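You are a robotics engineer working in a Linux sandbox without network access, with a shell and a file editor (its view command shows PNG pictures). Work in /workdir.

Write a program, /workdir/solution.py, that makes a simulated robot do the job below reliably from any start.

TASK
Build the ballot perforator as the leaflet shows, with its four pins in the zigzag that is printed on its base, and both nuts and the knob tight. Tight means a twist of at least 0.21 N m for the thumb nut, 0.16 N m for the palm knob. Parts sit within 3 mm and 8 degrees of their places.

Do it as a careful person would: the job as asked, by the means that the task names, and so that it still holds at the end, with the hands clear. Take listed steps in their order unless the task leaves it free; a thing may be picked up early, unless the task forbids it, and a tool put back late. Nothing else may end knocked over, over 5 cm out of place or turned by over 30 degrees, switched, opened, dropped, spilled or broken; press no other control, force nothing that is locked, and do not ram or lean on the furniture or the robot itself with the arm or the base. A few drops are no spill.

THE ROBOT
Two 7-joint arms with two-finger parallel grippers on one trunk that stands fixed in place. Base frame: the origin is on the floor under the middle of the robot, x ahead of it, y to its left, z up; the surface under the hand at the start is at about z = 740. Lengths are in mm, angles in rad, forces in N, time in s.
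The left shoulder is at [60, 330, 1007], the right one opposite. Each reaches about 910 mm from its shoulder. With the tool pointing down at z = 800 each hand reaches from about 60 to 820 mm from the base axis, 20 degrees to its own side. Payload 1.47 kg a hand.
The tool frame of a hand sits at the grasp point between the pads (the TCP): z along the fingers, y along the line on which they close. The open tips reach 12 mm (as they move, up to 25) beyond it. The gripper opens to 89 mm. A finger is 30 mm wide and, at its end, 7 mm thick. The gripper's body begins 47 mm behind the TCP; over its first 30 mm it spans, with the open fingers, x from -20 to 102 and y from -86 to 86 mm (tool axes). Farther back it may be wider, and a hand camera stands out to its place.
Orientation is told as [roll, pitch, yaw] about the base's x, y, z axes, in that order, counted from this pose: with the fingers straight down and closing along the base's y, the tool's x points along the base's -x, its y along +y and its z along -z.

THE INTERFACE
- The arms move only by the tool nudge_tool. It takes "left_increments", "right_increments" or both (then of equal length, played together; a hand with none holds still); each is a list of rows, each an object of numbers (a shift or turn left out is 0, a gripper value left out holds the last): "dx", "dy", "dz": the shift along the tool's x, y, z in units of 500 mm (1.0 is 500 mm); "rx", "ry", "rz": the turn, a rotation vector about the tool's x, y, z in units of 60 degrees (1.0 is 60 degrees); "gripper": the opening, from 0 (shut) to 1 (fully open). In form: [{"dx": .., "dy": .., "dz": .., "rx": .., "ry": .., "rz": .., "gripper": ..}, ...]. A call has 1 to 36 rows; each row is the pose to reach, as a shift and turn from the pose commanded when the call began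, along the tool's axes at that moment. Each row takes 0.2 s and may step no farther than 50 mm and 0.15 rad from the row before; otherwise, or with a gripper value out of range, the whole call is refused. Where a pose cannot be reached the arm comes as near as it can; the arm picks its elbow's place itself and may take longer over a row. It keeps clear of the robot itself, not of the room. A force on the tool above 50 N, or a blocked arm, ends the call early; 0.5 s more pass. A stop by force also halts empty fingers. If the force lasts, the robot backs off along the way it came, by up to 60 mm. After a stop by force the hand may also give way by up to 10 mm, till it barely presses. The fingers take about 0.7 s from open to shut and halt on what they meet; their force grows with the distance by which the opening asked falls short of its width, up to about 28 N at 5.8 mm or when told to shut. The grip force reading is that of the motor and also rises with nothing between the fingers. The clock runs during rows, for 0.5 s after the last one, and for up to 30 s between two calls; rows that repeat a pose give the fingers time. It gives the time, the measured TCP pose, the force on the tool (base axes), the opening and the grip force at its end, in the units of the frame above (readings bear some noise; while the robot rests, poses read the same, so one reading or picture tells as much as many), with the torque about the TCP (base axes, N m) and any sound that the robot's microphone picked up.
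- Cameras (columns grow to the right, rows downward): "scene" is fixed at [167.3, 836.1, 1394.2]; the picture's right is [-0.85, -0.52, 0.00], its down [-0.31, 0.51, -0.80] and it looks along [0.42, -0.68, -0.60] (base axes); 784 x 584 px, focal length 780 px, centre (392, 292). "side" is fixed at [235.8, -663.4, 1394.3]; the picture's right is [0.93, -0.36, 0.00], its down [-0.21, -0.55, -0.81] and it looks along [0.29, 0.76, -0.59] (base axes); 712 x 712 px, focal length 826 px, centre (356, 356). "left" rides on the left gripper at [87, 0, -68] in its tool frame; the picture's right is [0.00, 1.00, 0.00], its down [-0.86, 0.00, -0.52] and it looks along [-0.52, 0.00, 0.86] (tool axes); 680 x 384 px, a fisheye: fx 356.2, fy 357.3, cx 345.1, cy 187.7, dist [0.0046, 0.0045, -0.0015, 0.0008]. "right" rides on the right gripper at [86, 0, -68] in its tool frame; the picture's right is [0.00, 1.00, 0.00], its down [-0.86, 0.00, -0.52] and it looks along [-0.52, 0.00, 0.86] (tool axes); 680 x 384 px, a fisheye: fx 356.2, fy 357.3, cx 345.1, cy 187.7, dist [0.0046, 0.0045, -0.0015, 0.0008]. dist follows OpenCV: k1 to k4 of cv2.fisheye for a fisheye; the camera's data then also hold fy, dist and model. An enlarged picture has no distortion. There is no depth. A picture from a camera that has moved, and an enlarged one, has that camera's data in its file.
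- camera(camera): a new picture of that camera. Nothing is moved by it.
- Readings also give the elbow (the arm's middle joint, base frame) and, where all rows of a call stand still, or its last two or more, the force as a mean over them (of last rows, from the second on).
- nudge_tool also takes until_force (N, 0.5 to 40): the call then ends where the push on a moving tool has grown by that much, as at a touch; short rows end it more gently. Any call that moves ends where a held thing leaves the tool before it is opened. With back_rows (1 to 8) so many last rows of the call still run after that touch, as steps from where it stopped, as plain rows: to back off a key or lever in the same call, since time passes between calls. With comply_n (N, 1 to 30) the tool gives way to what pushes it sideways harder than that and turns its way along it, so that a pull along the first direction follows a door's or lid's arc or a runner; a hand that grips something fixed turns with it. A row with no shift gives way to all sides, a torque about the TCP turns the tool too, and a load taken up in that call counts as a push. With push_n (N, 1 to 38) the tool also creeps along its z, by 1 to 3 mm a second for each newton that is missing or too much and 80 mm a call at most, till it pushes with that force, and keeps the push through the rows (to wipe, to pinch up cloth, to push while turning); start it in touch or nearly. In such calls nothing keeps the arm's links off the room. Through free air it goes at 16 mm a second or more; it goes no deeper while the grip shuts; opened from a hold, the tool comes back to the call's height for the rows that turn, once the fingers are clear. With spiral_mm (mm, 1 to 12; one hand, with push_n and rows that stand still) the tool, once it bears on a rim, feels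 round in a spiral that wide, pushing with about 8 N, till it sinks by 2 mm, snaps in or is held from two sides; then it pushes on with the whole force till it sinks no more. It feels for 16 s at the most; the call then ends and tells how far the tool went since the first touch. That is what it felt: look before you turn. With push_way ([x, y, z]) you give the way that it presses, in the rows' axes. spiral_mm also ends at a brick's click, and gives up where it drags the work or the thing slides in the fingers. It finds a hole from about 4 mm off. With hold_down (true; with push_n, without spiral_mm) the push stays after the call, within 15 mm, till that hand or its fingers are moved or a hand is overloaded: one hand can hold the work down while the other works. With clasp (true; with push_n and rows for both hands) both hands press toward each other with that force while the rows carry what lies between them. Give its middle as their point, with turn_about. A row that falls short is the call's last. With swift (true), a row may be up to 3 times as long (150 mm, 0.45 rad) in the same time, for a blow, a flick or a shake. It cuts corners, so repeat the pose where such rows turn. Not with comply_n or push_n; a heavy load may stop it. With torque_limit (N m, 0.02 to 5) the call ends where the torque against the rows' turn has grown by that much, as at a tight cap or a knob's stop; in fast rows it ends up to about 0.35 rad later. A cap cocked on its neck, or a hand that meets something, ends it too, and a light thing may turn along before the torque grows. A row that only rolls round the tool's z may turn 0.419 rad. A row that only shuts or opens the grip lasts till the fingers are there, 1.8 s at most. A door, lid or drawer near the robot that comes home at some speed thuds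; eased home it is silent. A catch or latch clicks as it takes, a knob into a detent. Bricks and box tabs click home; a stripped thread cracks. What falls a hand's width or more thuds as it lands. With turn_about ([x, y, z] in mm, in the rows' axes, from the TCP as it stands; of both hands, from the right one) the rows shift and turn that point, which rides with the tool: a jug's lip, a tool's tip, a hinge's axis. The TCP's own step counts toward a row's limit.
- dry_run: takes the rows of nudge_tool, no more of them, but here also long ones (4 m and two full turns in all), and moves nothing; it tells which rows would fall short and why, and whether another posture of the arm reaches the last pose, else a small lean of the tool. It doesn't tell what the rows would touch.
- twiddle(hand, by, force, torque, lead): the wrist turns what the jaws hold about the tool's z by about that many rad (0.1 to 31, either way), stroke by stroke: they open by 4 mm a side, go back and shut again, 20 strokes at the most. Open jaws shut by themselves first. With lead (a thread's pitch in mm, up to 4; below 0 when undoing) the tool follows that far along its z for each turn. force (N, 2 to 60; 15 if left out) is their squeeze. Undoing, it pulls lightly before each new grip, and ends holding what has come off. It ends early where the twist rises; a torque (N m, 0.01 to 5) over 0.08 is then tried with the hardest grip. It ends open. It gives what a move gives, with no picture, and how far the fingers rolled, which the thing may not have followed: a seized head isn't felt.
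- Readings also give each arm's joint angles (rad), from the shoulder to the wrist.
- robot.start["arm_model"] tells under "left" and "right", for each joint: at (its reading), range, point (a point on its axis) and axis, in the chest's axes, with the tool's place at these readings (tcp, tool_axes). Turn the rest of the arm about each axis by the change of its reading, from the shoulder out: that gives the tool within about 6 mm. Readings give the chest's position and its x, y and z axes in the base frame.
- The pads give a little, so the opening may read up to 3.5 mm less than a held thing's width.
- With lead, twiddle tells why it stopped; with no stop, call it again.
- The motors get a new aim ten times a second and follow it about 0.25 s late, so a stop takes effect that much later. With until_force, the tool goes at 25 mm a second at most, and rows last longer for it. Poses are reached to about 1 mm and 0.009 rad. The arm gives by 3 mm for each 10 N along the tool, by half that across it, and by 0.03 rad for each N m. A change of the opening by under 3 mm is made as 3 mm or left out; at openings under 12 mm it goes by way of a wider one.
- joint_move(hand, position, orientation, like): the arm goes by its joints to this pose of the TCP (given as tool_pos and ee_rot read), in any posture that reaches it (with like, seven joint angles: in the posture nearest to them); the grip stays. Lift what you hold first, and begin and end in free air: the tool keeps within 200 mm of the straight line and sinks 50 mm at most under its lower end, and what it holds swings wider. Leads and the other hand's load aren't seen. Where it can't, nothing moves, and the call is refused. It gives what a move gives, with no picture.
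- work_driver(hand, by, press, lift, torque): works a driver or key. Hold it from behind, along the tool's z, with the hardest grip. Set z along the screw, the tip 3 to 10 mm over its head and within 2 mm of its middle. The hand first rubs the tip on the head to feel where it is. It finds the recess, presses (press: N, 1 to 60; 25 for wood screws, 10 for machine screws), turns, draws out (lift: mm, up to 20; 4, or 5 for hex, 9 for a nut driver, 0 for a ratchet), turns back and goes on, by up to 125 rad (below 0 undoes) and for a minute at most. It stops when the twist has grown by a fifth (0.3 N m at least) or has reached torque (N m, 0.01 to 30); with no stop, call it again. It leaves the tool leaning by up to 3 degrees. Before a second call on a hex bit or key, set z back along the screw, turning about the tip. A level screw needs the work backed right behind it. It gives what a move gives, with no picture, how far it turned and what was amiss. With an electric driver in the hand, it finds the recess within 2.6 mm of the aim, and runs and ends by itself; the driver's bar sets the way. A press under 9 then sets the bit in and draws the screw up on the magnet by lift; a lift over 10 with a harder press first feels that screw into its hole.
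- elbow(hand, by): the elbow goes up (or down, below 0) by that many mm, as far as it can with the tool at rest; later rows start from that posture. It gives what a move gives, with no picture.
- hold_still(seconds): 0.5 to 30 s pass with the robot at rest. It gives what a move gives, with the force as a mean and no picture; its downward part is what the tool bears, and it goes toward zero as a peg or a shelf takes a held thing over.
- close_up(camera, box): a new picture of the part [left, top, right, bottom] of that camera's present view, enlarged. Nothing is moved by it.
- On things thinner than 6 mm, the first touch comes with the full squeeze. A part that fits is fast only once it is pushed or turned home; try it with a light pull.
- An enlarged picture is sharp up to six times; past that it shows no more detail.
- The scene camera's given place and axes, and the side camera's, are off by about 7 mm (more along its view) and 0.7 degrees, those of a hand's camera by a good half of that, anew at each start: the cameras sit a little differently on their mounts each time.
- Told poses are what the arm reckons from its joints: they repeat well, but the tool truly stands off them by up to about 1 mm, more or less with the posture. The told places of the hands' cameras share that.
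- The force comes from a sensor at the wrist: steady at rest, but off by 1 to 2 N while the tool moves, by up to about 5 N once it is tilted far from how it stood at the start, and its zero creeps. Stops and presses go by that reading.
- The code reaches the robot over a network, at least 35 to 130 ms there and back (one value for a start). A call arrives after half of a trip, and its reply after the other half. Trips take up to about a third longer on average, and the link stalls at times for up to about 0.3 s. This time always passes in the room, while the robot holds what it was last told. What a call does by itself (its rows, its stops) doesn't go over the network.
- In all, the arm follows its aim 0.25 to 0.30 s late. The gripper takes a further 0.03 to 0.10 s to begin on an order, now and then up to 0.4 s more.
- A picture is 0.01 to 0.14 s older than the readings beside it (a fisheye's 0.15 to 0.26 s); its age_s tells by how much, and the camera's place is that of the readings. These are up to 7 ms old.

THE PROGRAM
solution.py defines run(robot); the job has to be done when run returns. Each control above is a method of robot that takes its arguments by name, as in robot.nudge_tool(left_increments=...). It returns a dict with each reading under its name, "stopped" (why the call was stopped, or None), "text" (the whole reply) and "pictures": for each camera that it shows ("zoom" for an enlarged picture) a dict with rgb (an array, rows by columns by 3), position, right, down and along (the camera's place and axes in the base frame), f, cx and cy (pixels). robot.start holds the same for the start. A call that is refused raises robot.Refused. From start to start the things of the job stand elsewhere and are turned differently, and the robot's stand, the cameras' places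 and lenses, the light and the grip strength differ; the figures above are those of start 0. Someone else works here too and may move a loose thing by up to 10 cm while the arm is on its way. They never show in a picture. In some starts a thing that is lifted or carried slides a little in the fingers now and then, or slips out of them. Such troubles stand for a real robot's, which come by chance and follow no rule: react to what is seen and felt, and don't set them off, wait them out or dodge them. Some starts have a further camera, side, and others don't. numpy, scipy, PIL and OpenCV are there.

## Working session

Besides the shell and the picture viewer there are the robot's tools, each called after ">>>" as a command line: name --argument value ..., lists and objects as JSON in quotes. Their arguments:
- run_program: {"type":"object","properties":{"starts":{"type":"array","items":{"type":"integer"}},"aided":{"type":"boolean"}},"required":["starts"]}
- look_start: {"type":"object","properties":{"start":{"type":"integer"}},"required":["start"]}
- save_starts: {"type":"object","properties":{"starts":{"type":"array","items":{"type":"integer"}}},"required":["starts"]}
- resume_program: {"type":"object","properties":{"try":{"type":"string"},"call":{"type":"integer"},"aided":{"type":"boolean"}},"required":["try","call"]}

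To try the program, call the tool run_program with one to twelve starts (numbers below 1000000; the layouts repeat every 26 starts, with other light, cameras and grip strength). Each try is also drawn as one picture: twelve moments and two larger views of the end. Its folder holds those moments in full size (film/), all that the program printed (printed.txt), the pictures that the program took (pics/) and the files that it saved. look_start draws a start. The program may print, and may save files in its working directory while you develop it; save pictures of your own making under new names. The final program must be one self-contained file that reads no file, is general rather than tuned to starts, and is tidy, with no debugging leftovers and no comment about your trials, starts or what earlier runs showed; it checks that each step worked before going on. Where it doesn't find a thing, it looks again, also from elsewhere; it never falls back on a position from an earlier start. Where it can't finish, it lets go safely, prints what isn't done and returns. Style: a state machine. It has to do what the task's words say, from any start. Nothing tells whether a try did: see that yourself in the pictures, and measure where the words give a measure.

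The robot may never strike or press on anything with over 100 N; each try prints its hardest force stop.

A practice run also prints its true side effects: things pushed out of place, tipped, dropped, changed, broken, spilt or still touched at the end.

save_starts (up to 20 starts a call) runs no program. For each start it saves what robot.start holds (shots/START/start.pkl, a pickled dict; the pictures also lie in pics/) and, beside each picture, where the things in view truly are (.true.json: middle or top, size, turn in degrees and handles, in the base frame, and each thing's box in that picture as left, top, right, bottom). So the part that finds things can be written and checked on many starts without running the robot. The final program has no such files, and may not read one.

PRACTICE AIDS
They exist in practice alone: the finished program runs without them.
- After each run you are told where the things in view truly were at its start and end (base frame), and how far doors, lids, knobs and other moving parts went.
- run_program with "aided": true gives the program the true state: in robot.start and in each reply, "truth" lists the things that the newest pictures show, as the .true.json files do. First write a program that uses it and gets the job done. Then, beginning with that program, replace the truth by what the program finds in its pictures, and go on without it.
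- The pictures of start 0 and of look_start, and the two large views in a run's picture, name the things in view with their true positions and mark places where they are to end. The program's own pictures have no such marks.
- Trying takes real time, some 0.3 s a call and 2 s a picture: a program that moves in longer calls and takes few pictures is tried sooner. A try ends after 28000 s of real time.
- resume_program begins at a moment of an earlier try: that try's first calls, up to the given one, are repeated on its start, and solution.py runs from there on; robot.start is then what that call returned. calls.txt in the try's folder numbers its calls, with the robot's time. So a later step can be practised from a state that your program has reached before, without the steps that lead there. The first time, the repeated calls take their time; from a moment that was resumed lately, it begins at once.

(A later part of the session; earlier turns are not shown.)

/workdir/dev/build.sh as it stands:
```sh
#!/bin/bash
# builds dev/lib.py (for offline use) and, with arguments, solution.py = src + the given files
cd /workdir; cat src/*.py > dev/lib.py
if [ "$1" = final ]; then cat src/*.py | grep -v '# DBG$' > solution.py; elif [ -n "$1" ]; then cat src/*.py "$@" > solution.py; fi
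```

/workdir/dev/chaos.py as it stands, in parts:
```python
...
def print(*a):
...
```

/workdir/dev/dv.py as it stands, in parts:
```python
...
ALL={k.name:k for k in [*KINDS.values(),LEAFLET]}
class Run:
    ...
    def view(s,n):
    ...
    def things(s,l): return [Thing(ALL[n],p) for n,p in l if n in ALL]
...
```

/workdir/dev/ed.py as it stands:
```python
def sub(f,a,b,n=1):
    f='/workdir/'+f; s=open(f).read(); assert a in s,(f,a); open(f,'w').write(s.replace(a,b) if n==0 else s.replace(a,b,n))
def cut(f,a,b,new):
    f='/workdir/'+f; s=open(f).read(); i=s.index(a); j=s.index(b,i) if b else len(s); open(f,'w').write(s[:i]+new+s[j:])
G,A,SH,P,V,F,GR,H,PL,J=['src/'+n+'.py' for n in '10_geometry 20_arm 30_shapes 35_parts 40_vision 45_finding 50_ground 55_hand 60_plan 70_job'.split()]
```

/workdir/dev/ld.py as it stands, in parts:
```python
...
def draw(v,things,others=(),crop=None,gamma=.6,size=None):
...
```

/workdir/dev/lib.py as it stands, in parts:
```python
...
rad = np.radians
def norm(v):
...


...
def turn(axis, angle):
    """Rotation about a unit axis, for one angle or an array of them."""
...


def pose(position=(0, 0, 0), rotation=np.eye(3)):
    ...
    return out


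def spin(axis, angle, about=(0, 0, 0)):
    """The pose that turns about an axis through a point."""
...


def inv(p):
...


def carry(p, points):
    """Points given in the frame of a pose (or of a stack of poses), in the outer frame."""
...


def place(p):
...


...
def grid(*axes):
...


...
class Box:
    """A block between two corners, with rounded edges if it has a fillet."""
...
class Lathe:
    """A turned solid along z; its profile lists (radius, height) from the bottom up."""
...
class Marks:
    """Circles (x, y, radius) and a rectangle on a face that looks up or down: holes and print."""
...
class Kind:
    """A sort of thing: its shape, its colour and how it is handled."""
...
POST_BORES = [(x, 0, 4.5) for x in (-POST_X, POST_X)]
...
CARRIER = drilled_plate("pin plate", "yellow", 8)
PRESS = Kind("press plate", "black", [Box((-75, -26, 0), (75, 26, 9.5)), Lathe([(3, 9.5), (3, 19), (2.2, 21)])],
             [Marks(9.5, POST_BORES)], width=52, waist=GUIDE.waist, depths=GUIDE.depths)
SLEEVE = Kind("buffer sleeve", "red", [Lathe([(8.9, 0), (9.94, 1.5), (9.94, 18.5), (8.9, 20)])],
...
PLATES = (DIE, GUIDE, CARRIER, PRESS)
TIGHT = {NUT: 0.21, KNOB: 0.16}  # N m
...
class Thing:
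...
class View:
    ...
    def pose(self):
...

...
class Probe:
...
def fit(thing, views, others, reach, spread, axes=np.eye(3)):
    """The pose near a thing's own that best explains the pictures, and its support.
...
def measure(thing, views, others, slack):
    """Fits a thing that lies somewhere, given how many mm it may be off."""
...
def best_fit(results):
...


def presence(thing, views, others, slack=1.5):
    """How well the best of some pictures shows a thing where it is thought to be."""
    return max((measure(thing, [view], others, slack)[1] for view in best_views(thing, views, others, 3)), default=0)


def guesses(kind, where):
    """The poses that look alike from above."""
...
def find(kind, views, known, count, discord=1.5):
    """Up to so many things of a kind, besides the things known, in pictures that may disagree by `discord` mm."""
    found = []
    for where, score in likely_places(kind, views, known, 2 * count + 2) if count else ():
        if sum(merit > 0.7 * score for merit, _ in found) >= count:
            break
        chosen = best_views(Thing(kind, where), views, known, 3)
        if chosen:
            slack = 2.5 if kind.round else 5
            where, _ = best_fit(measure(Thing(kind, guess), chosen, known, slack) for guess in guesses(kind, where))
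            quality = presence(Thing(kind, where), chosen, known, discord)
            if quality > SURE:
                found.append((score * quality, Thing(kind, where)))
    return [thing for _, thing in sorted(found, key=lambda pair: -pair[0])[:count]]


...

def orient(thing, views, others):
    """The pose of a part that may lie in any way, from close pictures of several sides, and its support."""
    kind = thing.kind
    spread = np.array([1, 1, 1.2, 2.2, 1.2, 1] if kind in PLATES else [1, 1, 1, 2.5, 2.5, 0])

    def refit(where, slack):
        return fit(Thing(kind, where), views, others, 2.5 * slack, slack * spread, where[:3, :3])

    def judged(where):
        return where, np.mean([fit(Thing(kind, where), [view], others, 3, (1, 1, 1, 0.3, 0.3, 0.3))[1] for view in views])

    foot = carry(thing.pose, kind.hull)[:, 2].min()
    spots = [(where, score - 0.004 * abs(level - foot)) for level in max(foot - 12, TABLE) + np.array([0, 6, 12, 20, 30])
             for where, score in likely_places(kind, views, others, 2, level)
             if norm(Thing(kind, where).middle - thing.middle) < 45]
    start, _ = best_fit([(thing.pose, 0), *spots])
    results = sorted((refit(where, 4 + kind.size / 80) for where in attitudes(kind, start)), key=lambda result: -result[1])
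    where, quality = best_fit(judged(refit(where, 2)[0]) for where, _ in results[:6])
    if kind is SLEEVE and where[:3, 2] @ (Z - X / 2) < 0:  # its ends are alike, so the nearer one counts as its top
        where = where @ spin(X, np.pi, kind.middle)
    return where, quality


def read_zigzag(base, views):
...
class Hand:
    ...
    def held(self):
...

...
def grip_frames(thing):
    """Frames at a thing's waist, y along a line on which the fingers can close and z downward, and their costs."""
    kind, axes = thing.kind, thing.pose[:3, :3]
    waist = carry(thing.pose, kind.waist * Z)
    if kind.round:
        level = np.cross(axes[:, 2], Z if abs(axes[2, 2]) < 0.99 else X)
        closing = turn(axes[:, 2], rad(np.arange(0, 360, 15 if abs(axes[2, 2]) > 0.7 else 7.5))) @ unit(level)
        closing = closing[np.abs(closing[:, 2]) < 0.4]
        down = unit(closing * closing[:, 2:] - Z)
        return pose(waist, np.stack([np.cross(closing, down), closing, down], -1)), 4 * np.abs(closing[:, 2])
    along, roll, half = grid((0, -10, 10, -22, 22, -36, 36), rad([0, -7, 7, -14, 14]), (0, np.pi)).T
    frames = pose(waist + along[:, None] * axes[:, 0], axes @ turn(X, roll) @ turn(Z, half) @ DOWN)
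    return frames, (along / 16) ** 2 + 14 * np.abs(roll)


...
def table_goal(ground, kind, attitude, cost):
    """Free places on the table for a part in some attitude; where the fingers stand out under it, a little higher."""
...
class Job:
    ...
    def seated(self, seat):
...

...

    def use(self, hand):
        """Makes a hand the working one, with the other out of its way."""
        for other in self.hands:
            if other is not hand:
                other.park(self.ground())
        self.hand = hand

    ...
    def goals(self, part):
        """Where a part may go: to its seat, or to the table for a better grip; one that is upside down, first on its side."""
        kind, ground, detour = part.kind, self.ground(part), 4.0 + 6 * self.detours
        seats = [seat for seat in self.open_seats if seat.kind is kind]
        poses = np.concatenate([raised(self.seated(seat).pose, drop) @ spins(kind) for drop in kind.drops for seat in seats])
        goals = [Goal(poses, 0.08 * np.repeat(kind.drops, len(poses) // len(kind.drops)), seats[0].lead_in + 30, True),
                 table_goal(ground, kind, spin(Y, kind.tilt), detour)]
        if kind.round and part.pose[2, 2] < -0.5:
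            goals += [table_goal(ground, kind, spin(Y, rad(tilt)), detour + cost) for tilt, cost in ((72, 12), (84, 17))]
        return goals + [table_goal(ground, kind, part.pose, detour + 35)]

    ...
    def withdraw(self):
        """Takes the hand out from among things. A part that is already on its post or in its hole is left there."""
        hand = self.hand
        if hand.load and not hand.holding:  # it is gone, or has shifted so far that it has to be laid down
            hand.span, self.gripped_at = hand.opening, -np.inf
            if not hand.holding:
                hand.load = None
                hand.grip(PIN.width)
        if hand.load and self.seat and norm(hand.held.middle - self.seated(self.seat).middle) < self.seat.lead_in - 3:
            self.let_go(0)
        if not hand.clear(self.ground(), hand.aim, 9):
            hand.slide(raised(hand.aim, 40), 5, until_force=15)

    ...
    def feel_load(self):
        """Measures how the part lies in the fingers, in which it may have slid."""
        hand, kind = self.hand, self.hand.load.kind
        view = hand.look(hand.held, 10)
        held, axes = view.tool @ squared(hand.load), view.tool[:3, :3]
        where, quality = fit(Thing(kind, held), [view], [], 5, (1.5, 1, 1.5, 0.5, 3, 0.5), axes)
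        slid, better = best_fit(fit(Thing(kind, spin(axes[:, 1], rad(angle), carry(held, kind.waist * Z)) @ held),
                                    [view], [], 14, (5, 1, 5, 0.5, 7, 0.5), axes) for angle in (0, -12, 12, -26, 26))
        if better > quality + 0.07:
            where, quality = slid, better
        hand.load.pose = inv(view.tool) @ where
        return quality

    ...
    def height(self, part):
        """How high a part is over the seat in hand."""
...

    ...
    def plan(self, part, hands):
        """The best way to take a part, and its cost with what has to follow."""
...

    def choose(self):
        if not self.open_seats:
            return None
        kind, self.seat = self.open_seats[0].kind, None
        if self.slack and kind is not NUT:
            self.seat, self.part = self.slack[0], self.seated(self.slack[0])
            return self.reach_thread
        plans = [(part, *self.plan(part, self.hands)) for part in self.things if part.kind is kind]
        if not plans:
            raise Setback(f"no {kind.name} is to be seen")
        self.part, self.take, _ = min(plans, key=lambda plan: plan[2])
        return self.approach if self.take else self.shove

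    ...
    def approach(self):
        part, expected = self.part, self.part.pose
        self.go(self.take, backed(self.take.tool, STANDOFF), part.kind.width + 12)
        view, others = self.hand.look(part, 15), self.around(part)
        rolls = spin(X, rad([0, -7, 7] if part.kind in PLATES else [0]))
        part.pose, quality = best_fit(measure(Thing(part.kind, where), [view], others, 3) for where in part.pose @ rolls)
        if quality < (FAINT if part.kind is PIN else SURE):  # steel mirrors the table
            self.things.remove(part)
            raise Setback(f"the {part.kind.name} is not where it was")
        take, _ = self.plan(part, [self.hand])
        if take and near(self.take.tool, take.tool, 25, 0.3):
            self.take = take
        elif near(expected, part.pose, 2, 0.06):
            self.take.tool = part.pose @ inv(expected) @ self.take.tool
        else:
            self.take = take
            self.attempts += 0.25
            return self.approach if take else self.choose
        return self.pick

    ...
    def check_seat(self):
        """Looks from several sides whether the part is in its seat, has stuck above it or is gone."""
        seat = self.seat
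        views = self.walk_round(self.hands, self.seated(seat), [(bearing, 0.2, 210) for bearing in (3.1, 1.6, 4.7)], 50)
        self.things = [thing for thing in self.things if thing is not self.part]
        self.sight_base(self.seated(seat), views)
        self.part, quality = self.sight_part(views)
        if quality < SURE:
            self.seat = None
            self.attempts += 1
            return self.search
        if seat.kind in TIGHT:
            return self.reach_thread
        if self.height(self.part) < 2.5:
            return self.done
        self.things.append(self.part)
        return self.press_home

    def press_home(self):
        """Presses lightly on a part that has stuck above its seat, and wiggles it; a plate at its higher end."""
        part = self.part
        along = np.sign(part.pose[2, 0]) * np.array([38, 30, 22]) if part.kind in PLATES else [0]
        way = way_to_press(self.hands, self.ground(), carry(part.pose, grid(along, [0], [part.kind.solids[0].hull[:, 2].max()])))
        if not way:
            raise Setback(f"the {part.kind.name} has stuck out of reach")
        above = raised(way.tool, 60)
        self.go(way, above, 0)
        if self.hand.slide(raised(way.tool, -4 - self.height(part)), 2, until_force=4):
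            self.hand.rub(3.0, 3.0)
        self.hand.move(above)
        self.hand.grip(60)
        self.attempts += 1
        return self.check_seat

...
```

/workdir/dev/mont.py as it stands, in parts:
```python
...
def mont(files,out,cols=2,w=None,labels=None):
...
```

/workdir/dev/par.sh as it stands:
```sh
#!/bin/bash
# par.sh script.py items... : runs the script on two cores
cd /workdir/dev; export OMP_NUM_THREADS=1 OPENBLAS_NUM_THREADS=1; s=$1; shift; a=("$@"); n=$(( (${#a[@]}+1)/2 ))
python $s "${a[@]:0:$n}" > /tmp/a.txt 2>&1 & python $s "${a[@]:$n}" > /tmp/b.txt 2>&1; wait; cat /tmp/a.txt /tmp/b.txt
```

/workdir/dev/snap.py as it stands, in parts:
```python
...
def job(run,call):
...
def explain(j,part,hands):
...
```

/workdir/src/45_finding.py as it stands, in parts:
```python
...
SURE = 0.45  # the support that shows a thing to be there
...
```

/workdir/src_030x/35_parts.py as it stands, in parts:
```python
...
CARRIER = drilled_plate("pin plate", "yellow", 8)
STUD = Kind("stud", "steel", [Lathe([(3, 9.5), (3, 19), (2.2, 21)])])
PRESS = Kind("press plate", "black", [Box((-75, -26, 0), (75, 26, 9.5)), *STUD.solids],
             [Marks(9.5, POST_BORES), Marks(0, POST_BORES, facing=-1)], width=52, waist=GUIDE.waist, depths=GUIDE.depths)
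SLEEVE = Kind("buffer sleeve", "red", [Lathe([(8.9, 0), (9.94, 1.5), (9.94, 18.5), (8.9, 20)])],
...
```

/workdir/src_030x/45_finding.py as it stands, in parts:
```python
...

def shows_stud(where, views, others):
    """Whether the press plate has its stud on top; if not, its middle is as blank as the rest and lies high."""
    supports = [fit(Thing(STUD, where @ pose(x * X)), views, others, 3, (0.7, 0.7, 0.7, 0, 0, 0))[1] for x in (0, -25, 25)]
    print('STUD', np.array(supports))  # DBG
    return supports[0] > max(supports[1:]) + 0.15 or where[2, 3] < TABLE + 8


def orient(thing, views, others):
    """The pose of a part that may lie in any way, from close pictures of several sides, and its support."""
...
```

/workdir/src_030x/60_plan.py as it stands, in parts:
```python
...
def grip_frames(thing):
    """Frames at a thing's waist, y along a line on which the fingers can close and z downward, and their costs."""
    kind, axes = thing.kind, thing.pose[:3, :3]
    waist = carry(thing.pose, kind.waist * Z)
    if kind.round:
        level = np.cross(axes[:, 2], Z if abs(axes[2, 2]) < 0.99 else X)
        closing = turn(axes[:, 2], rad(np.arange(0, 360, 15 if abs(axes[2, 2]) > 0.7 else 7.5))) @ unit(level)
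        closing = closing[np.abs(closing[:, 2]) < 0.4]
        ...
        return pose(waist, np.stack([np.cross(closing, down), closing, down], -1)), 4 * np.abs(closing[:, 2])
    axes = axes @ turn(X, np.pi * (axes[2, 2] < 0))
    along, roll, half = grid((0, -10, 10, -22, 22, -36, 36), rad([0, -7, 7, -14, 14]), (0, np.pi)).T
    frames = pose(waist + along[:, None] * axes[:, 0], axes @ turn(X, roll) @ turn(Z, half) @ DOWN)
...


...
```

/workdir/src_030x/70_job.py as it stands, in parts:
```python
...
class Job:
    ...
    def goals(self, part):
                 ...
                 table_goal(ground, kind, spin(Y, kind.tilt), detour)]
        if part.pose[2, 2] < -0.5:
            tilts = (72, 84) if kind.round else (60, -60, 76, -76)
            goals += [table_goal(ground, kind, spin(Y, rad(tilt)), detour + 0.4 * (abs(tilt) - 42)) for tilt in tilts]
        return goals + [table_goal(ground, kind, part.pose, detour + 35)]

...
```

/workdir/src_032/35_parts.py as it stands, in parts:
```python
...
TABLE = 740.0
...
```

```bash
cd /workdir/dev && cat > /tmp/e.py <<'E'
from ed import *
sub(F,'''def presence(thing, views, others, slack=1.5):''','''def unshifted(kind, result, views, others):
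    """A plate looks much the same when it is shifted along its length, so a fit is put right by trying such shifts."""
    where, quality = result
    shifted, better = best_fit([result] + [fit(Thing(kind, where @ pose(x * X)), views, others, 8, (3, 1, 1, 1, 1, 1), where[:3, :3])
                                           for x in range(-44, 45, 11) if x and kind in PLATES])
    return (shifted, better) if better > quality + 0.06 else result


def presence(thing, views, others, slack=1.5):''')
E
PYTHONPATH=. python /tmp/e.py; bash build.sh; cat > t_shift.py <<'E'
from dv import *
import time
np.set_printoptions(precision=2,suppress=True)
rng=np.random.default_rng(1); tot=bad=rec=0; Q=[]; t0=time.time()
for d in [d for p in sys.argv[1:] for d in sorted(glob.glob(f'/workdir/runs/{p}_*'))]:
    if not os.path.exists(d+'/dbg.pkl'): continue
    r=Run(os.path.basename(d))
    for n,z in r.d['views'].items():
        if z.get('by') not in ('approach','feel_load'): continue
        F=[f for f in r.fits if f['n']==n and 'plate' in f['kind']]
        if not F: continue
        f=max(F,key=lambda f:f['q']); K=ALL[f['kind']]; v=r.view(n); O=r.things(f['others'])
        if f['q']<0.3: continue
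        w,q=unshifted(K,(f['pose'],f['q']),[v],O); tot+=1; Q.append(f['q'])
        if q!=f['q']: print(d[-14:],n,z['by'],K.name,'SWITCH %.2f -> %.2f'%(f['q'],q),place(inv(f['pose'])@w)); continue
        if f['q']<0.45: continue
        x=rng.uniform(-45,45); a=measure(Thing(K,f['pose']@pose(x*X)),[v],O,3) if z['by']=='approach' else fit(Thing(K,f['pose']@pose(x*X)),[v],O,5,(1.5,1,1.5,.5,3,.5),f['pose'][:3,:3]); w,q=unshifted(K,a,[v],O); e=place(inv(f['pose'])@w)
        if abs(e[0])>2: bad+=1; print(d[-14:],n,z['by'],K.name,'shift %.0f: %.2f -> %.2f (true %.2f)'%(x,a[1],q,f['q']),e)
print(tot,bad,np.percentile(Q,[0,2,5,10,50]),(time.time()-t0)/tot)
E
timeout 570 bash par.sh t_shift.py 028 030 032 034 | cut -c1-160
```

```text
199 0 [0.61 0.72 0.75 0.77 0.84] 0.7251871914120774
034_start20021 429 approach pin plate SWITCH 0.54 -> 0.84 [21.99 -0.01 -0.04]
034_start20021 435 feel_load pin plate SWITCH 0.56 -> 0.84 [21.85  0.01  0.11]
034_start20021 441 feel_load pin plate SWITCH 0.59 -> 0.82 [21.7  -0.    0.18]
034_start20021 564 approach pin plate SWITCH 0.62 -> 0.83 [-21.98   0.01  -0.02]
034_start20021 570 feel_load pin plate SWITCH 0.59 -> 0.82 [-22.03   0.01   0.03]
034_start20021 574 feel_load pin plate SWITCH 0.57 -> 0.83 [-22.09   0.02   0.04]
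034_start20021 613 feel_load pin plate SWITCH 0.51 -> 0.82 [-22.1    0.01   0.07]
034_start20021 617 feel_load pin plate SWITCH 0.50 -> 0.82 [-22.2    0.     0.13]
034_start20021 687 feel_load pin plate SWITCH 0.52 -> 0.82 [-22.22   0.01   0.12]
034_start20021 736 approach pin plate SWITCH 0.51 -> 0.86 [-22.06  -0.     0.08]
034_start20021 742 feel_load pin plate SWITCH 0.48 -> 0.85 [-22.1    0.     0.07]
034_start20021 746 feel_load pin plate SWITCH 0.47 -> 0.84 [-22.16  -0.01   0.05]
034_start20021 785 feel_load pin plate SWITCH 0.47 -> 0.84 [-22.08   0.     0.04]
034_start20021 789 feel_load pin plate SWITCH 0.47 -> 0.85 [-22.04  -0.     0.03]
034_start20021 864 feel_load pin plate SWITCH 0.49 -> 0.84 [-22.16   0.     0.06]
034_start20021 915 approach pin plate SWITCH 0.51 -> 0.86 [-21.99  -0.    -0.01]
034_start20021 921 feel_load pin plate SWITCH 0.48 -> 0.85 [-22.27   0.     0.12]
034_start20021 925 feel_load pin plate SWITCH 0.47 -> 0.84 [-22.21   0.     0.06]
034_start20021 964 feel_load pin plate SWITCH 0.47 -> 0.84 [-22.11   0.01   0.05]
034_start20021 968 feel_load pin plate SWITCH 0.48 -> 0.84 [-22.04   0.     0.02]
034_start20021 1043 feel_load pin plate SWITCH 0.49 -> 0.85 [-22.23   0.     0.08]
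034_start20021 1092 approach pin plate SWITCH 0.51 -> 0.86 [-22.02  -0.     0.02]
034_start20021 1098 feel_load pin plate SWITCH 0.48 -> 0.85 [-22.12  -0.     0.08]
034_start20021 1102 feel_load pin plate SWITCH 0.47 -> 0.84 [-22.26  -0.01   0.08]
034_start20021 1141 feel_load pin plate SWITCH 0.48 -> 0.84 [-22.17  -0.01   0.08]
034_start20021 1145 feel_load pin plate SWITCH 0.47 -> 0.84 [-22.07  -0.     0.04]
234 0 [0.47 0.47 0.49 0.59 0.84] 0.6845084785396217
```

```bash
cd /workdir/dev && cat > /tmp/e.py <<'E'
from ed import *
cut(F,'def unshifted(','def presence(','''def best_of(kind, results, views, others):
    """The best of some fits. A plate looks much the same when shifted along its length, so such shifts are tried too."""
    where, quality = best = best_fit(results)
    shifts = [Thing(kind, where @ pose(x * X)) for x in range(-44, 45, 11) if x and kind in PLATES]
    shifted = best_fit([best, *(fit(shift, views, others, 8, (3, 1, 1, 1, 1, 1), where[:3, :3]) for shift in shifts)])
    return shifted if shifted[1] > quality + 0.06 else best


''')
sub(F,'''            where, _ = best_fit(measure(Thing(kind, guess), chosen, known, slack) for guess in guesses(kind, where))
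''','''            fits = [measure(Thing(kind, guess), chosen, known, slack) for guess in guesses(kind, where)]
            where, _ = best_of(kind, fits, chosen, known)
''')
sub(F,'''    where, quality = best_fit(judged(refit(where, 2)[0]) for where, _ in results[:6])
''','''    where, quality = best_fit(judged(refit(best_of(kind, [result], views, others)[0], 2)[0]) for result in results[:6])
''')
sub(J,'''        part.pose, quality = best_fit(measure(Thing(part.kind, where), [view], others, 3) for where in part.pose @ rolls)
''','''        fits = [measure(Thing(part.kind, where), [view], others, 3) for where in part.pose @ rolls]
        part.pose, quality = best_of(part.kind, fits, [view], others)
''')
cut(J,'''        slid, better = best_fit(''','''        if better > quality + 0.07''','''        turned = spin(axes[:, 1], rad([0, -12, 12, -26, 26]), carry(held, kind.waist * Z)) @ held
        fits = [fit(Thing(kind, start), [view], [], 14, (5, 1, 5, 0.5, 7, 0.5), axes) for start in turned]
        slid, better = best_of(kind, fits, [view], [])
''')
E
PYTHONPATH=. python /tmp/e.py; bash build.sh; cd ..; cat dev/t_find2.py; python - <<'E'
import glob,re,collections
S=collections.defaultdict(list)
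for f in sorted(glob.glob('/workdir/runs/0[23]*/log.txt')):
    if int(f.split('/')[3][:3])<22: continue
    st=None
    for l in open(f):
        p=l.split()
        if len(p)==2 and p[1] in('verify','check_seat'): st=p[1]
        m=re.match(r'#(\d+) VERIFY (.*) (\d\.\d\d) \[(.*)\]',l)
        if m and st=='check_seat': S[m[2]].append('%s/%.0f'%(m[3][2:],float(m[4].split()[2])))
for k,v in S.items(): print(k,sorted(v))
E
```

```text
from t_pin2 import *
for name in runs()[int(sys.argv[1])::int(sys.argv[2])]:
    r,V,T=data(name); T['base']=T['perforator base']; M={h:c.mount for h,c in r.cams.items()}; t0=time.process_time()
    for c in r.cams.values(): c.mount=c.told
    known=find(LEAFLET,V,[],1,4); known+=find(BASE,V,known,1,4); out=[]
    if len(known)<2 or norm(known[1].middle-T['base'][0])>12: out.append('BASE?')
    for h,c in r.cams.items(): c.mount=M[h]
    known[1]=next(t for t in r.things(r.d['first']) if t.kind is BASE)
    for K in list(KIT)[2:]:
        Fo=find(K,V,known,KIT[K]); known+=Fo
        if len(Fo)<KIT[K]: out.append('missing '+K.name)
        if K.name in T: out+=['false %s %s'%(K.name,f.middle.round()) for f in Fo if norm(np.array(T[K.name])-f.middle).min()>6]
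    print(name,'%.0fs'%(time.process_time()-t0),*out,flush=True)
pin plate ['34/-10', '35/-5', '63/-0', '68/21']
marking pin ['30/20', '30/22', '33/31', '70/1', '71/0', '72/-1', '72/-1', '72/0', '73/0', '74/-0', '74/-0', '74/0', '74/0', '75/-0', '75/-0', '75/-0', '75/-1', '75/-1', '75/-1', '75/-1', '75/0', '75/0', '75/6', '76/-0', '76/-0', '76/-0', '76/-0', '76/-0', '76/-1', '76/-1', '76/-1', '76/-1', '76/-1', '76/-1', '76/-1', '76/0', '76/0', '76/0', '76/1', '76/2', '76/6', '76/6', '76/6', '76/6', '76/6', '77/-0', '77/-0', '77/-0', '77/-0', '77/-0', '77/-0', '77/-0', '77/-0', '77/-1', '77/-1', '77/-1', '77/-1', '77/-1', '77/-1', '77/-1', '77/0', '77/0', '77/6', '78/-0', '78/-0', '78/-0', '78/-0', '78/-0', '78/-0', '78/-0', '78/-1', '78/-1', '78/0', '78/0', '78/2', '78/6', '78/6', '78/6', '78/6', '79/-0', '79/-0', '79/-0', '79/-0', '79/-0', '79/-0', '79/-0', '79/-0', '79/-0', '79/-0', '79/-1', '79/-1', '79/-1', '79/-1', '79/-1', '79/0', '79/0', '79/0', '79/0', '79/0', '79/2', '79/3', '79/6', '80/-0', '80/-0', '80/0', '80/0', '80/0', '80/0', '81/-1']
die plate ['23/84', '27/-7', '31/38', '74/60', '77/0']
buffer sleeve ['25/29', '27/-4', '27/30', '28/-3', '32/30', '36/30', '79/-0', '79/-0', '81/1']
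guide plate ['54/-10', '79/58', '83/-0']
press plate ['53/23', '55/21', '55/26', '56/23', '56/23', '56/24', '57/22', '57/25', '58/23', '58/25', '58/25', '58/27', '59/6', '64/-21', '68/-1', '70/-22']
thumb nut ['28/9', '39/-14', '43/13', '46/3', '46/3', '47/-11', '47/3', '47/3', '48/-3', '48/2', '48/3', '48/5']
palm knob ['32/-13', '40/-12']
```

```bash
cd /workdir/dev && cat > /tmp/e.py <<'E'
from ed import *
sub(J,'''    def use(self, hand):''','''    def entered(self, part, seat):
        """Whether a part is on its post or in its hole."""
        offset, depth = part.middle - self.seated(seat).middle, 8 if part.kind in PLATES else 3
        return part.kind is seat.kind and norm(offset[:2]) < 6 and offset[2] < seat.lead_in - depth

    def use(self, hand):''')
sub(J,"norm(hand.held.middle - self.seated(self.seat).middle) < self.seat.lead_in - 3:","self.entered(hand.held, self.seat):")
sub(J,'''        plans = [(part, *self.plan(part, self.hands))''','''        for part, seat in itertools.product(self.things, self.open_seats):
            if part.kind is kind and self.entered(part, seat):  # it has fallen there
                self.part, self.seat = part, seat
                self.things.remove(part)
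                return self.judge_seat
        plans = [(part, *self.plan(part, self.hands))''')
cut(J,'''        if quality < SURE:
            self.seat = None''','''    def press_home''','''        if quality > SURE + 0.1 and self.entered(self.part, seat):
            return self.judge_seat
        self.seat = None
        self.attempts += 1
        return self.search

    def judge_seat(self):
        """Decides how to go on with a part that is on its post or in its hole."""
        if self.seat.kind in TIGHT:
            return self.reach_thread
        if self.height(self.part) < 2.5:
            return self.done
        self.things.append(self.part)
        return self.press_home

''')
sub(P,'''PRESS = Kind("press plate", "black", [Box((-75, -26, 0), (75, 26, 9.5)), Lathe([(3, 9.5), (3, 19), (2.2, 21)])],
             [Marks(9.5, POST_BORES)], width=52''','''STUD = Kind("stud", "steel", [Lathe([(3, 9.5), (3, 19), (2.2, 21)])])
PRESS = Kind("press plate", "black", [Box((-75, -26, 0), (75, 26, 9.5)), *STUD.solids],
             [Marks(9.5, POST_BORES), Marks(0, POST_BORES, facing=-1)], width=52''')
sub(PL,'''    along, roll, half = grid(''','''    axes = axes @ turn(X, np.pi * (axes[2, 2] < 0))
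    along, roll, half = grid(''')
E
PYTHONPATH=. python /tmp/e.py; bash build.sh; cd ..; grep -h "seen " runs/0{28,30,32,34}*/log.txt | awk '{print $3}' | sort -n | awk '{a[NR]=$1} END{print NR, a[1],a[5],a[10],a[15],a[20],a[50],a[int(NR/2)]}'; grep -h "entered" runs/0{28,30,32}*/log.txt | awk '{printf "%.0f ", $3}'; echo; grep "HUNT press" runs/0[23]*/log.txt | awk '$5>0.45' | cut -c6-100; sed -n 1,62p src/45_finding.py
```

```text
807 0.39 0.42 0.69 0.71 0.72 0.75 0.79
7 7 6 6 6 7 6 6 8 6 6 7 6 7 7 12 7 7 7 6 7 8 7 7 6 6 7 11 6 8 7 7 7 7 6 6 7 7 7 6 6 8 7 5 7 6 6 7 6 7 7 5 6 7 7 7 8 7 6 6 7 6 7 7 7 7 6 6 7 7 6 7 
021_start17/log.txt:#598 HUNT press plate 0.82 [ 689.41 -221.37  744.96] tilt 175
021_start17/log.txt:#610 HUNT press plate 0.82 [ 689.27 -221.41  744.94] tilt 175
021_start17/log.txt:#667 HUNT press plate 0.81 [ 683.11 -200.92  746.15] tilt 174
021_start17/log.txt:#679 HUNT press plate 0.82 [ 682.95 -201.07  745.96] tilt 174
021_start17/log.txt:#735 HUNT press plate 0.80 [ 691.51 -208.15  745.37] tilt 172
021_start17/log.txt:#747 HUNT press plate 0.77 [ 691.54 -208.18  745.33] tilt 171
021_start17/log.txt:#804 HUNT press plate 0.83 [ 709.02 -199.46  738.45] tilt 180
021_start17/log.txt:#816 HUNT press plate 0.84 [ 709.34 -199.54  738.59] tilt 179
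021_start17/log.txt:#873 HUNT press plate 0.85 [ 714.31 -196.23  738.43] tilt 180
021_start17/log.txt:#885 HUNT press plate 0.85 [ 714.26 -196.4   738.77] tilt 180
021_start17/log.txt:#943 HUNT press plate 0.86 [ 724.4  -221.84  738.73] tilt 180
021_start17/log.txt:#955 HUNT press plate 0.86 [ 724.17 -221.86  738.42] tilt 180
021_start17/log.txt:#1015 HUNT press plate 0.85 [ 715.16 -195.34  738.41] tilt 180
021_start17/log.txt:#1027 HUNT press plate 0.86 [ 715.13 -195.53  738.63] tilt 180
021_start17/log.txt:#1085 HUNT press plate 0.86 [ 722.55 -215.5   738.87] tilt 180
021_start17/log.txt:#1097 HUNT press plate 0.85 [ 722.36 -215.41  738.08] tilt 179
021_start17/log.txt:#1155 HUNT press plate 0.86 [ 726.98 -211.3   738.42] tilt 180
021_start17/log.txt:#1167 HUNT press plate 0.85 [ 727.08 -211.32  738.56] tilt 180
021_start17/log.txt:#1225 HUNT press plate 0.84 [ 718.13 -191.81  738.9 ] tilt 180
021_start17/log.txt:#1237 HUNT press plate 0.84 [ 718.08 -191.82  738.55] tilt 180
021_start17/log.txt:#1295 HUNT press plate 0.84 [ 727.33 -211.09  738.69] tilt 180
021_start17/log.txt:#1307 HUNT press plate 0.84 [ 727.34 -210.96  738.46] tilt 180
021_start17/log.txt:#1367 HUNT press plate 0.84 [ 718.32 -192.29  738.54] tilt 180
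021_start17/log.txt:#1379 HUNT press plate 0.84 [ 718.21 -192.26  738.56] tilt 180
028_start18/log.txt:#606 HUNT press plate 0.77 [ 769.25 -207.09  750.28] tilt 0
028_start29/log.txt:#464 HUNT press plate 0.80 [599.48 -37.23 761.61] tilt 6
034_start20024/log.txt:#549 HUNT press plate 0.76 [452.92 254.25 761.59] tilt 9
034_start20024/log.txt:#555 HUNT press plate 0.76 [452.8  253.95 761.78] tilt 10
034_start20024/log.txt:#605 HUNT press plate 0.75 [383.92 264.67 761.7 ] tilt 1
034_start20034/log.txt:#466 HUNT press plate 0.77 [464.91  37.63 761.8 ] tilt 8
# ---------------------------------------------------------------------------------------------- finding things

# Redness and blueness against the table's, and how much they scatter.
HUES = {"table": (0, -0.01, 0.05), "grey": (-0.04, 0.15, 0.065), "green": (-0.26, 0, 0.065), "wood": (0.19, -0.15, 0.05),
        "yellow": (0.17, -0.8, 0.12), "blue": (-0.68, 0.66, 0.12), "red": (0.95, 0.05, 0.12)}


def smooth_colours(view):
    return log_colours(cv2.resize(cv2.GaussianBlur(view.rgb.astype(np.float32), (0, 0), 1.0), None, fx=0.5, fy=0.5), 4.0)


def table_hue(views):
    """The commonest colour of pictures that show mostly the table."""
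    hues = np.concatenate([smooth_colours(view)[::3, ::3, 1:].reshape(-1, 2) for view in views])
    hue = np.median(hues, 0)
    for radius in (0.1, 0.06, 0.04, 0.04):
        hue = np.median(hues[norm(hues - hue) < radius], 0)
    return hue


@functools.lru_cache(maxsize=18)
def colour_masks(view):
    """For each colour of the kit the pixels that show it, at half the picture's size."""
    colours = smooth_colours(view)
    light, hue = colours[..., 0], colours[..., 1:] - view.camera.table_hue
    nearest = np.argmin([norm(hue - (a, b)) / scatter for a, b, scatter in HUES.values()], 0)
    masks = {name: (nearest == k).astype(np.float32) for k, name in enumerate(HUES)}
    table = masks["table"] * (light > np.median(light) - 1.0)
    layers = np.dstack([light * table, hue[..., 1] * table, table])
    sums = cv2.blur(layers, (61, 61)) + 0.05 * cv2.blur(layers, (201, 201))
    ambient, tint = np.moveaxis(sums[..., :2] / (sums[..., 2:] + 2e-6), -1, 0)  # of the table round about
    dark = np.clip((ambient - light - 0.45) / 0.4, 0, 1)
    plain = masks["table"] + masks["grey"]
    glare = light > np.log(228)
    masks.update(paper=1 - masks["table"] - masks["wood"], steel=plain * np.clip((hue[..., 1] - tint - 0.02) / 0.04, 0, 1),
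                 black=np.maximum(masks["grey"] * dark, plain * (light < ambient - 1.3)), grey=masks["grey"] * (1 - dark),
                 lit=np.clip(np.exp(2 * (ambient - np.median(ambient))) * ~glare, 0.15, 1))
    return {name: mask.astype(np.float16) for name, mask in masks.items()}


def unhidden(view, things, backdrops=()):
    """The pixels, at half size, that show neither the fingers nor any of these things but the backdrops among them."""
    mask = np.ones(colour_masks(view)["lit"].shape, np.float32)
    for thing in [*sorted(things, key=lambda thing: thing.pose[2, 3]), view.fingers]:
        for solid in thing.kind.solids:
            points = carry(thing.pose, solid.skin(25.0))
            points = points[carry(inv(view.pose), points)[:, 2] > 15]
            if len(points) > 2:
                outline = cv2.convexHull(np.rint(view.project(points) / 2).astype(np.int32))
                cv2.fillConvexPoly(mask, outline, float(thing in backdrops))
                if thing not in backdrops:
                    cv2.polylines(mask, [outline], True, 0, 8 if thing.kind.size > 100 else 5)
    return mask


CELL = 2.0
AREA = np.array([[236.0, -420.0], [1020.0, 710.0]])  # the table's top


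def evidence(views, colour, height, known, backdrops=()):
    """Two maps of the table at a height: the shares of the pictures that show a colour there, and that show another."""
    shape = tuple(int(n) for n in np.ptp(AREA, axis=0)[::-1] / CELL)
```

```bash
cd /workdir/dev && sed -i 's/8 if part.kind in PLATES else 3$/8 if part.kind in PLATES else 1.5/' ../src/70_job.py && bash build.sh && cat > t_stud.py <<'E'
from dv import *
np.set_printoptions(precision=2,suppress=True)
C=[('034_start20024',549),('034_start20024',605),('034_start20034',466),('028_start18',606),('028_start29',464),('021_start17',598)]
P=[];L=[]
for name,n in C:
    r=Run(name); V=[r.view(k) for k in sorted(k for k in r.d['views'] if k<=n)[-3:]]; f=max((f for f in r.fits if f['n']==n),key=lambda f:f['q']); O=r.things(f['others'])
    w,q=orient(Thing(PRESS,f['pose']),V,O)
    up=w if w[2,2]>0 else w@spin(X,np.pi,PRESS.solids[0].hull.mean(0))
    S=[fit(Thing(STUD, up @ pose(x * X)), V, O, 3, (0.7, 0.7, 0.7, 0, 0, 0))[1] for x in (0, -25, 25)]
    dn=up@spin(X,np.pi,PRESS.solids[0].hull.mean(0))
    J=[np.mean([fit(Thing(PRESS,a),[v],O,3,(1,1,1,.3,.3,.3))[1] for v in V]) for a in (up,dn)]
    print(name,n,'%.2f'%q,w[:3,2],place(w),'stud',np.array(S),'up/down',np.array(J))
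    for v in V[:2]: P.append(draw(v,[Thing(PRESS,w)],O)); L.append(name[-5:])
mont(P,'/workdir/v/a.png',4,375,L)
E
python t_stud.py
```

```text
034_start20024 549 0.76 [ 0.1  -0.12  0.99] [451.89 255.47 751.24] stud [0.4  0.39 0.41] up/down [0.76 0.8 ]
034_start20024 605 0.75 [-0.01 -0.01  1.  ] [383.97 264.8  751.2 ] stud [0.35 0.38 0.34] up/down [0.75 0.8 ]
034_start20034 466 0.77 [-0.14 -0.03  0.99] [466.52  37.91 751.39] stud [0.24 0.26 0.22] up/down [0.77 0.84]
028_start18 606 0.78 [ 0. -0.  1.] [ 769.22 -207.06  739.78] stud [0.72 0.43 0.41] up/down [0.78 0.78]
028_start29 464 0.81 [-0.01 -0.1   1.  ] [599.53 -36.34 751.55] stud [0.76 0.34 0.33] up/down [0.81 0.82]
021_start17 598 0.80 [ 0.01 -0.08  1.  ] [ 689.45 -221.49  745.99] stud [0.76 0.37 0.33] up/down [0.8  0.81]
```

View /workdir/v/a.png

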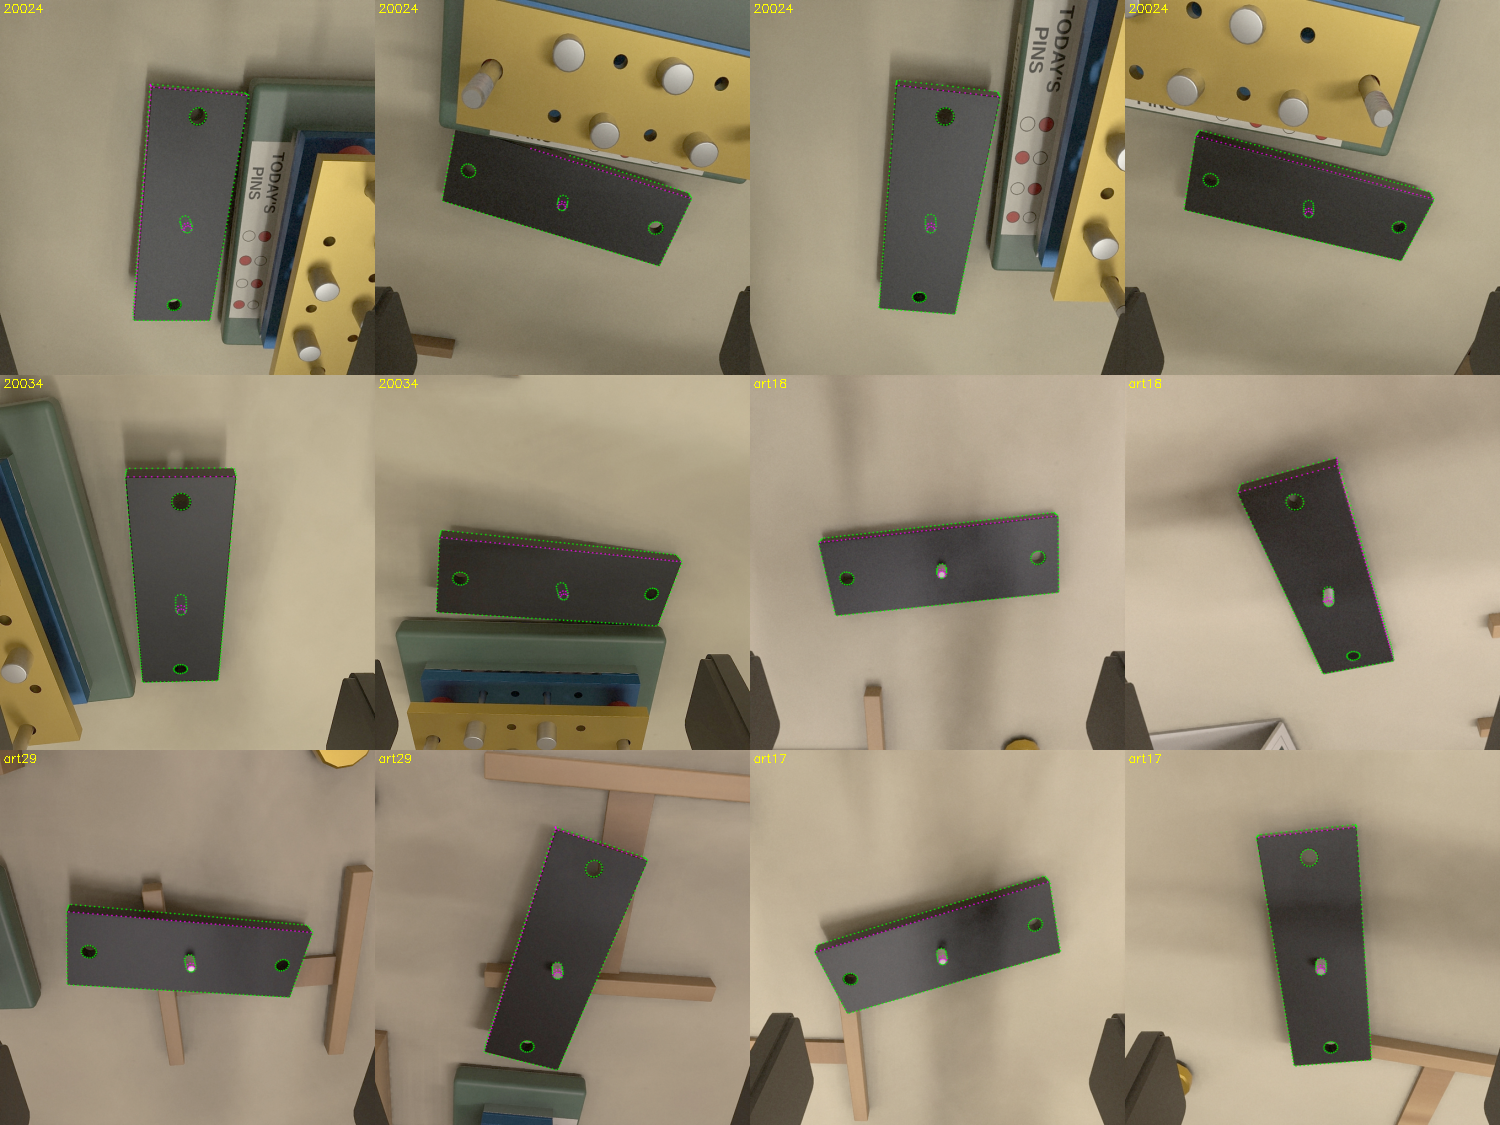

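```bash
cd /workdir/dev && cat > /tmp/e.py <<'E'
from ed import *
sub(F,'''def orient(thing''','''def shows_stud(where, views, others):
    """Whether the press plate has its stud on top; if not, its middle is as blank as the rest and lies high."""
    supports = [fit(Thing(STUD, where @ pose(x * X)), views, others, 3, (0.7, 0.7, 0.7, 0, 0, 0))[1] for x in (0, -25, 25)]
    print('STUD', np.array(supports))  # DBG
    return supports[0] > max(supports[1:]) + 0.15 or where[2, 3] < TABLE + 8


def orient(thing''')
sub(F,'''        where = where @ spin(X, np.pi, kind.middle)
''','''        where = where @ spin(X, np.pi, kind.middle)
    if kind is PRESS and where[2, 2] > 0.5 and not shows_stud(where, views, others):
        where = where @ spin(X, np.pi, kind.solids[0].hull.mean(0))
''')
cut(J,'''        if kind.round and part.pose[2, 2] < -0.5:''','''        return goals + [''','''        if part.pose[2, 2] < -0.5:
            tilts = (72, 84) if kind.round else (60, -60, 76, -76)
            goals += [table_goal(ground, kind, spin(Y, rad(tilt)), detour + 0.4 * (abs(tilt) - 42)) for tilt in tilts]
''')
E
PYTHONPATH=. python /tmp/e.py; bash build.sh; cat > t_flip2.py <<'E'
from snap import *
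import time
for name,n in [('034_start20024',549),('034_start20024',605),('034_start20034',466)]:
    j,r=job(name,n); p=next(t for t in j.things if t.kind is PRESS); p.pose=p.pose@spin(X,np.pi,PRESS.solids[0].hull.mean(0)); t0=time.time()
    print(name,p.middle,p.pose[:3,2],j.attempts); explain(j,p,j.hands); print(time.time()-t0)
E
python t_flip2.py; sed -n 1,34p ../src/35_parts.py; grep -n "def lying" -A12 ../src/30_shapes.py
```

```text
034_start20024 [451.78 255.6  750.23] [-0.1   0.12 -0.99] 2
none
0.20341229438781738
034_start20024 [384.   264.82 750.2 ] [ 0.01  0.01 -1.  ] 3
left take 7.6 total 22.4 axis [ 0.53 -0.    0.85] [ 0.37 -0.   21.14] [None, None, None, 14.7, None, 18.0, 39.1]
4.441157341003418
034_start20034 [466.49  37.94 750.41] [ 0.14  0.03 -0.99] 2
right take 4.2 total 16.0 axis [0.64 0.12 0.76] [ 8.31 -0.61 16.66] [None, None, 11.8, None, 17.7, None, 39.0]
3.69799542427063
# ---------------------------------------------------------------------------------------------- the kit

@dataclass(eq=False)
class Kind:
    """A sort of thing: its shape, its colour and how it is handled."""
    name: str
    colour: str
    solids: list
    marks: list = field(default_factory=list)
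    tilt: float = 0.0  # of its z axis, as it usually lies on the table
    width: float = 0.0  # between the pads
    waist: float = 0.0  # the height at which it is gripped
    depths: tuple = ()  # how far below its waist the fingers may reach, the best first
    drops: tuple = (0,)  # how far above its seat it may be let go, since its hole or post guides it from there

    def __post_init__(self):
        self.hull = np.concatenate([solid.hull for solid in self.solids])
        self.skin = np.concatenate([solid.skin(8.0) for solid in self.solids])
        self.middle = (self.hull.min(0) + self.hull.max(0)) / 2
        self.size = norm(np.ptp(self.hull, axis=0))
        self.round = isinstance(self.solids[0], Lathe)

    def lying(self, where):
        """A pose turned like a given one, with the middle over the origin and the lowest point at its height."""
        rotation = where[:3, :3]
        return pose([*-(rotation @ self.middle)[:2], -np.min(self.hull @ rotation[2])], rotation)

    def entry(self, where, start, way, grow):
        start, way = carry(inv(where), start), way @ where[:3, :3]
        return np.min([solid.entry(start, way, grow) for solid in self.solids], 0)


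TABLE = 740.0
POST_X, POST_TOP, BASE_TOP = 62.0, 105.0, 20.0
```

```bash
cd /workdir && cat dev/resume.py; for r in 20034 20024 20032; do grep -E "^#[0-9]+ (search|hunt|check_seat|CHAOS|Setback|SHOVE)" runs/034_start$r/log.txt | cut -c1-22 | head -32 | tr '\n' ' '; echo; done
```

```text
"""resume.py RUN:CALL ... -> solution.py that goes on from the last snapshot at or before CALL"""
import sys,pickle,base64,os
os.system('/workdir/dev/build.sh dev/dbg.py')
for a in sys.argv[1:]:
    r,c=a.split(':'); S=pickle.load(open(f'/workdir/runs/{r}/dbg.pkl','rb'))['snaps']; n=max(k for k in S if k<=int(c)); print(r,'call',n,S[n][:2])
    open('/workdir/solution.py','a').write('_SNAP.append(%r)\n'%base64.b64encode(pickle.dumps((n,S[n]))))
#54 hunt #236 CHAOS marking pin #239 Setback: the mark #240 check_seat #250 search #289 hunt #353 check_seat #407 CHAOS press plate #410 Setback: the pres #411 check_seat #421 search #460 hunt #520 CHAOS thumb nut [ #523 Setback: the thum #524 check_seat #533 search #572 hunt #829 CHAOS palm knob [ #832 Setback: the palm #833 check_seat #843 search #882 hunt 
#54 hunt #98 CHAOS guide plate  #101 Setback: the guid #102 check_seat #116 search #158 hunt #218 CHAOS buffer slee #221 Setback: the buff #222 check_seat #229 search #270 hunt #490 CHAOS press plate #493 Setback: the pres #494 check_seat #501 search #542 hunt #555 SHOVE press plate #560 search #597 hunt #633 check_seat #649 check_seat #764 CHAOS thumb nut [ #767 Setback: the thum #768 check_seat #784 Setback: the thum #784 check_seat #801 Setback: the thum #801 check_seat #818 Setback: the thum #818 check_seat #834 Setback: the thum #834 check_seat 
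#54 hunt #166 CHAOS buffer slee #169 Setback: the buff #170 check_seat #182 search #221 hunt #335 check_seat #364 CHAOS marking pin #367 Setback: the mark #368 check_seat #377 search #416 hunt #475 check_seat #531 check_seat #560 CHAOS press plate #563 Setback: the pres #564 check_seat #579 check_seat #592 check_seat #605 check_seat #618 check_seat #631 check_seat #644 check_seat #658 check_seat #671 check_seat #684 check_seat #697 check_seat #710 check_seat 
```

```bash
cd /workdir && python dev/resume.py 034_start20034:421 034_start20024:501 034_start20032:564 && python -c "import ast;ast.parse(open('solution.py').read())"
```

```text
034_start20034 call 421 ('search', 706.5)
034_start20024 call 501 ('search', 828.7)
034_start20032 call 564 ('check_seat', 931.0)
```

>>> resume_program --try "034_start20034" --call 421 --aided true

```text
start 20034: the program ran to its end; ended at 1614 s after 413 calls; force stops 0; side effects: none; picture: runs/035_start20034/film.png
truly, at the start (base frame, mm): perforator base middle [470.0, 132.0, 792.0], turned -172.0 degrees; die plate middle [446.0, 272.0, 744.0], turned 4.0 degrees; guide plate middle [603.0, 448.0, 756.0], turned 118.0 degrees; pin plate middle [436.0, -60.0, 744.0], turned 55.0 degrees; press plate middle [603.0, -190.0, 762.0], turned -61.0 degrees; marking pin middle [645.0, 36.0, 745.0], turned 62.0 degrees; marking pin middle [638.0, -24.0, 745.0], turned -57.0 degrees; marking pin middle [756.0, -67.0, 745.0], turned -49.0 degrees; marking pin middle [733.0, 398.0, 745.0], turned -53.0 degrees; buffer sleeve middle [644.0, 238.0, 750.0], turned 163.0 degrees; buffer sleeve middle [624.0, 148.0, 750.0], turned 86.0 degrees; thumb nut middle [716.0, -136.0, 747.0], turned 14.0 degrees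; thumb nut middle [806.0, -211.0, 747.0], turned -20.0 degrees; palm knob middle [733.0, -267.0, 756.0], turned 85.0 degrees; circuit board middle [620.0, -764.0, 760.0], turned -90.0 degrees; cell cradle middle [520.0, -844.0, 748.0], turned -90.0 degrees
truly, at the end (base frame, mm): perforator base middle [470.0, 132.0, 792.0], turned -172.0 degrees; die plate middle [469.0, 132.0, 764.0], turned 8.0 degrees; guide plate middle [469.0, 132.0, 773.0], turned 8.0 degrees; pin plate middle [469.0, 131.0, 802.0], turned 8.0 degrees; press plate middle [471.0, 132.0, 828.0], turned 8.0 degrees; marking pin middle [460.0, 117.0, 795.0], turned -4.0 degrees; marking pin middle [434.0, 141.0, 795.0], turned -22.0 degrees; marking pin middle [504.0, 123.0, 795.0], turned -156.0 degrees; marking pin middle [478.0, 147.0, 795.0], turned -36.0 degrees; buffer sleeve middle [408.0, 123.0, 788.0], turned 171.0 degrees; buffer sleeve middle [531.0, 140.0, 788.0], turned 77.0 degrees; thumb nut middle [409.0, 123.0, 835.0], turned -84.0 degrees; thumb nut middle [531.0, 140.0, 834.0], turned -97.0 degrees; palm knob middle [471.0, 132.0, 844.0], turned -132.0 degrees; plate rest middle [532.0, 414.0, 746.0], turned -62.0 degrees
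filled 13 real 2004 cpu 89 events 0
```

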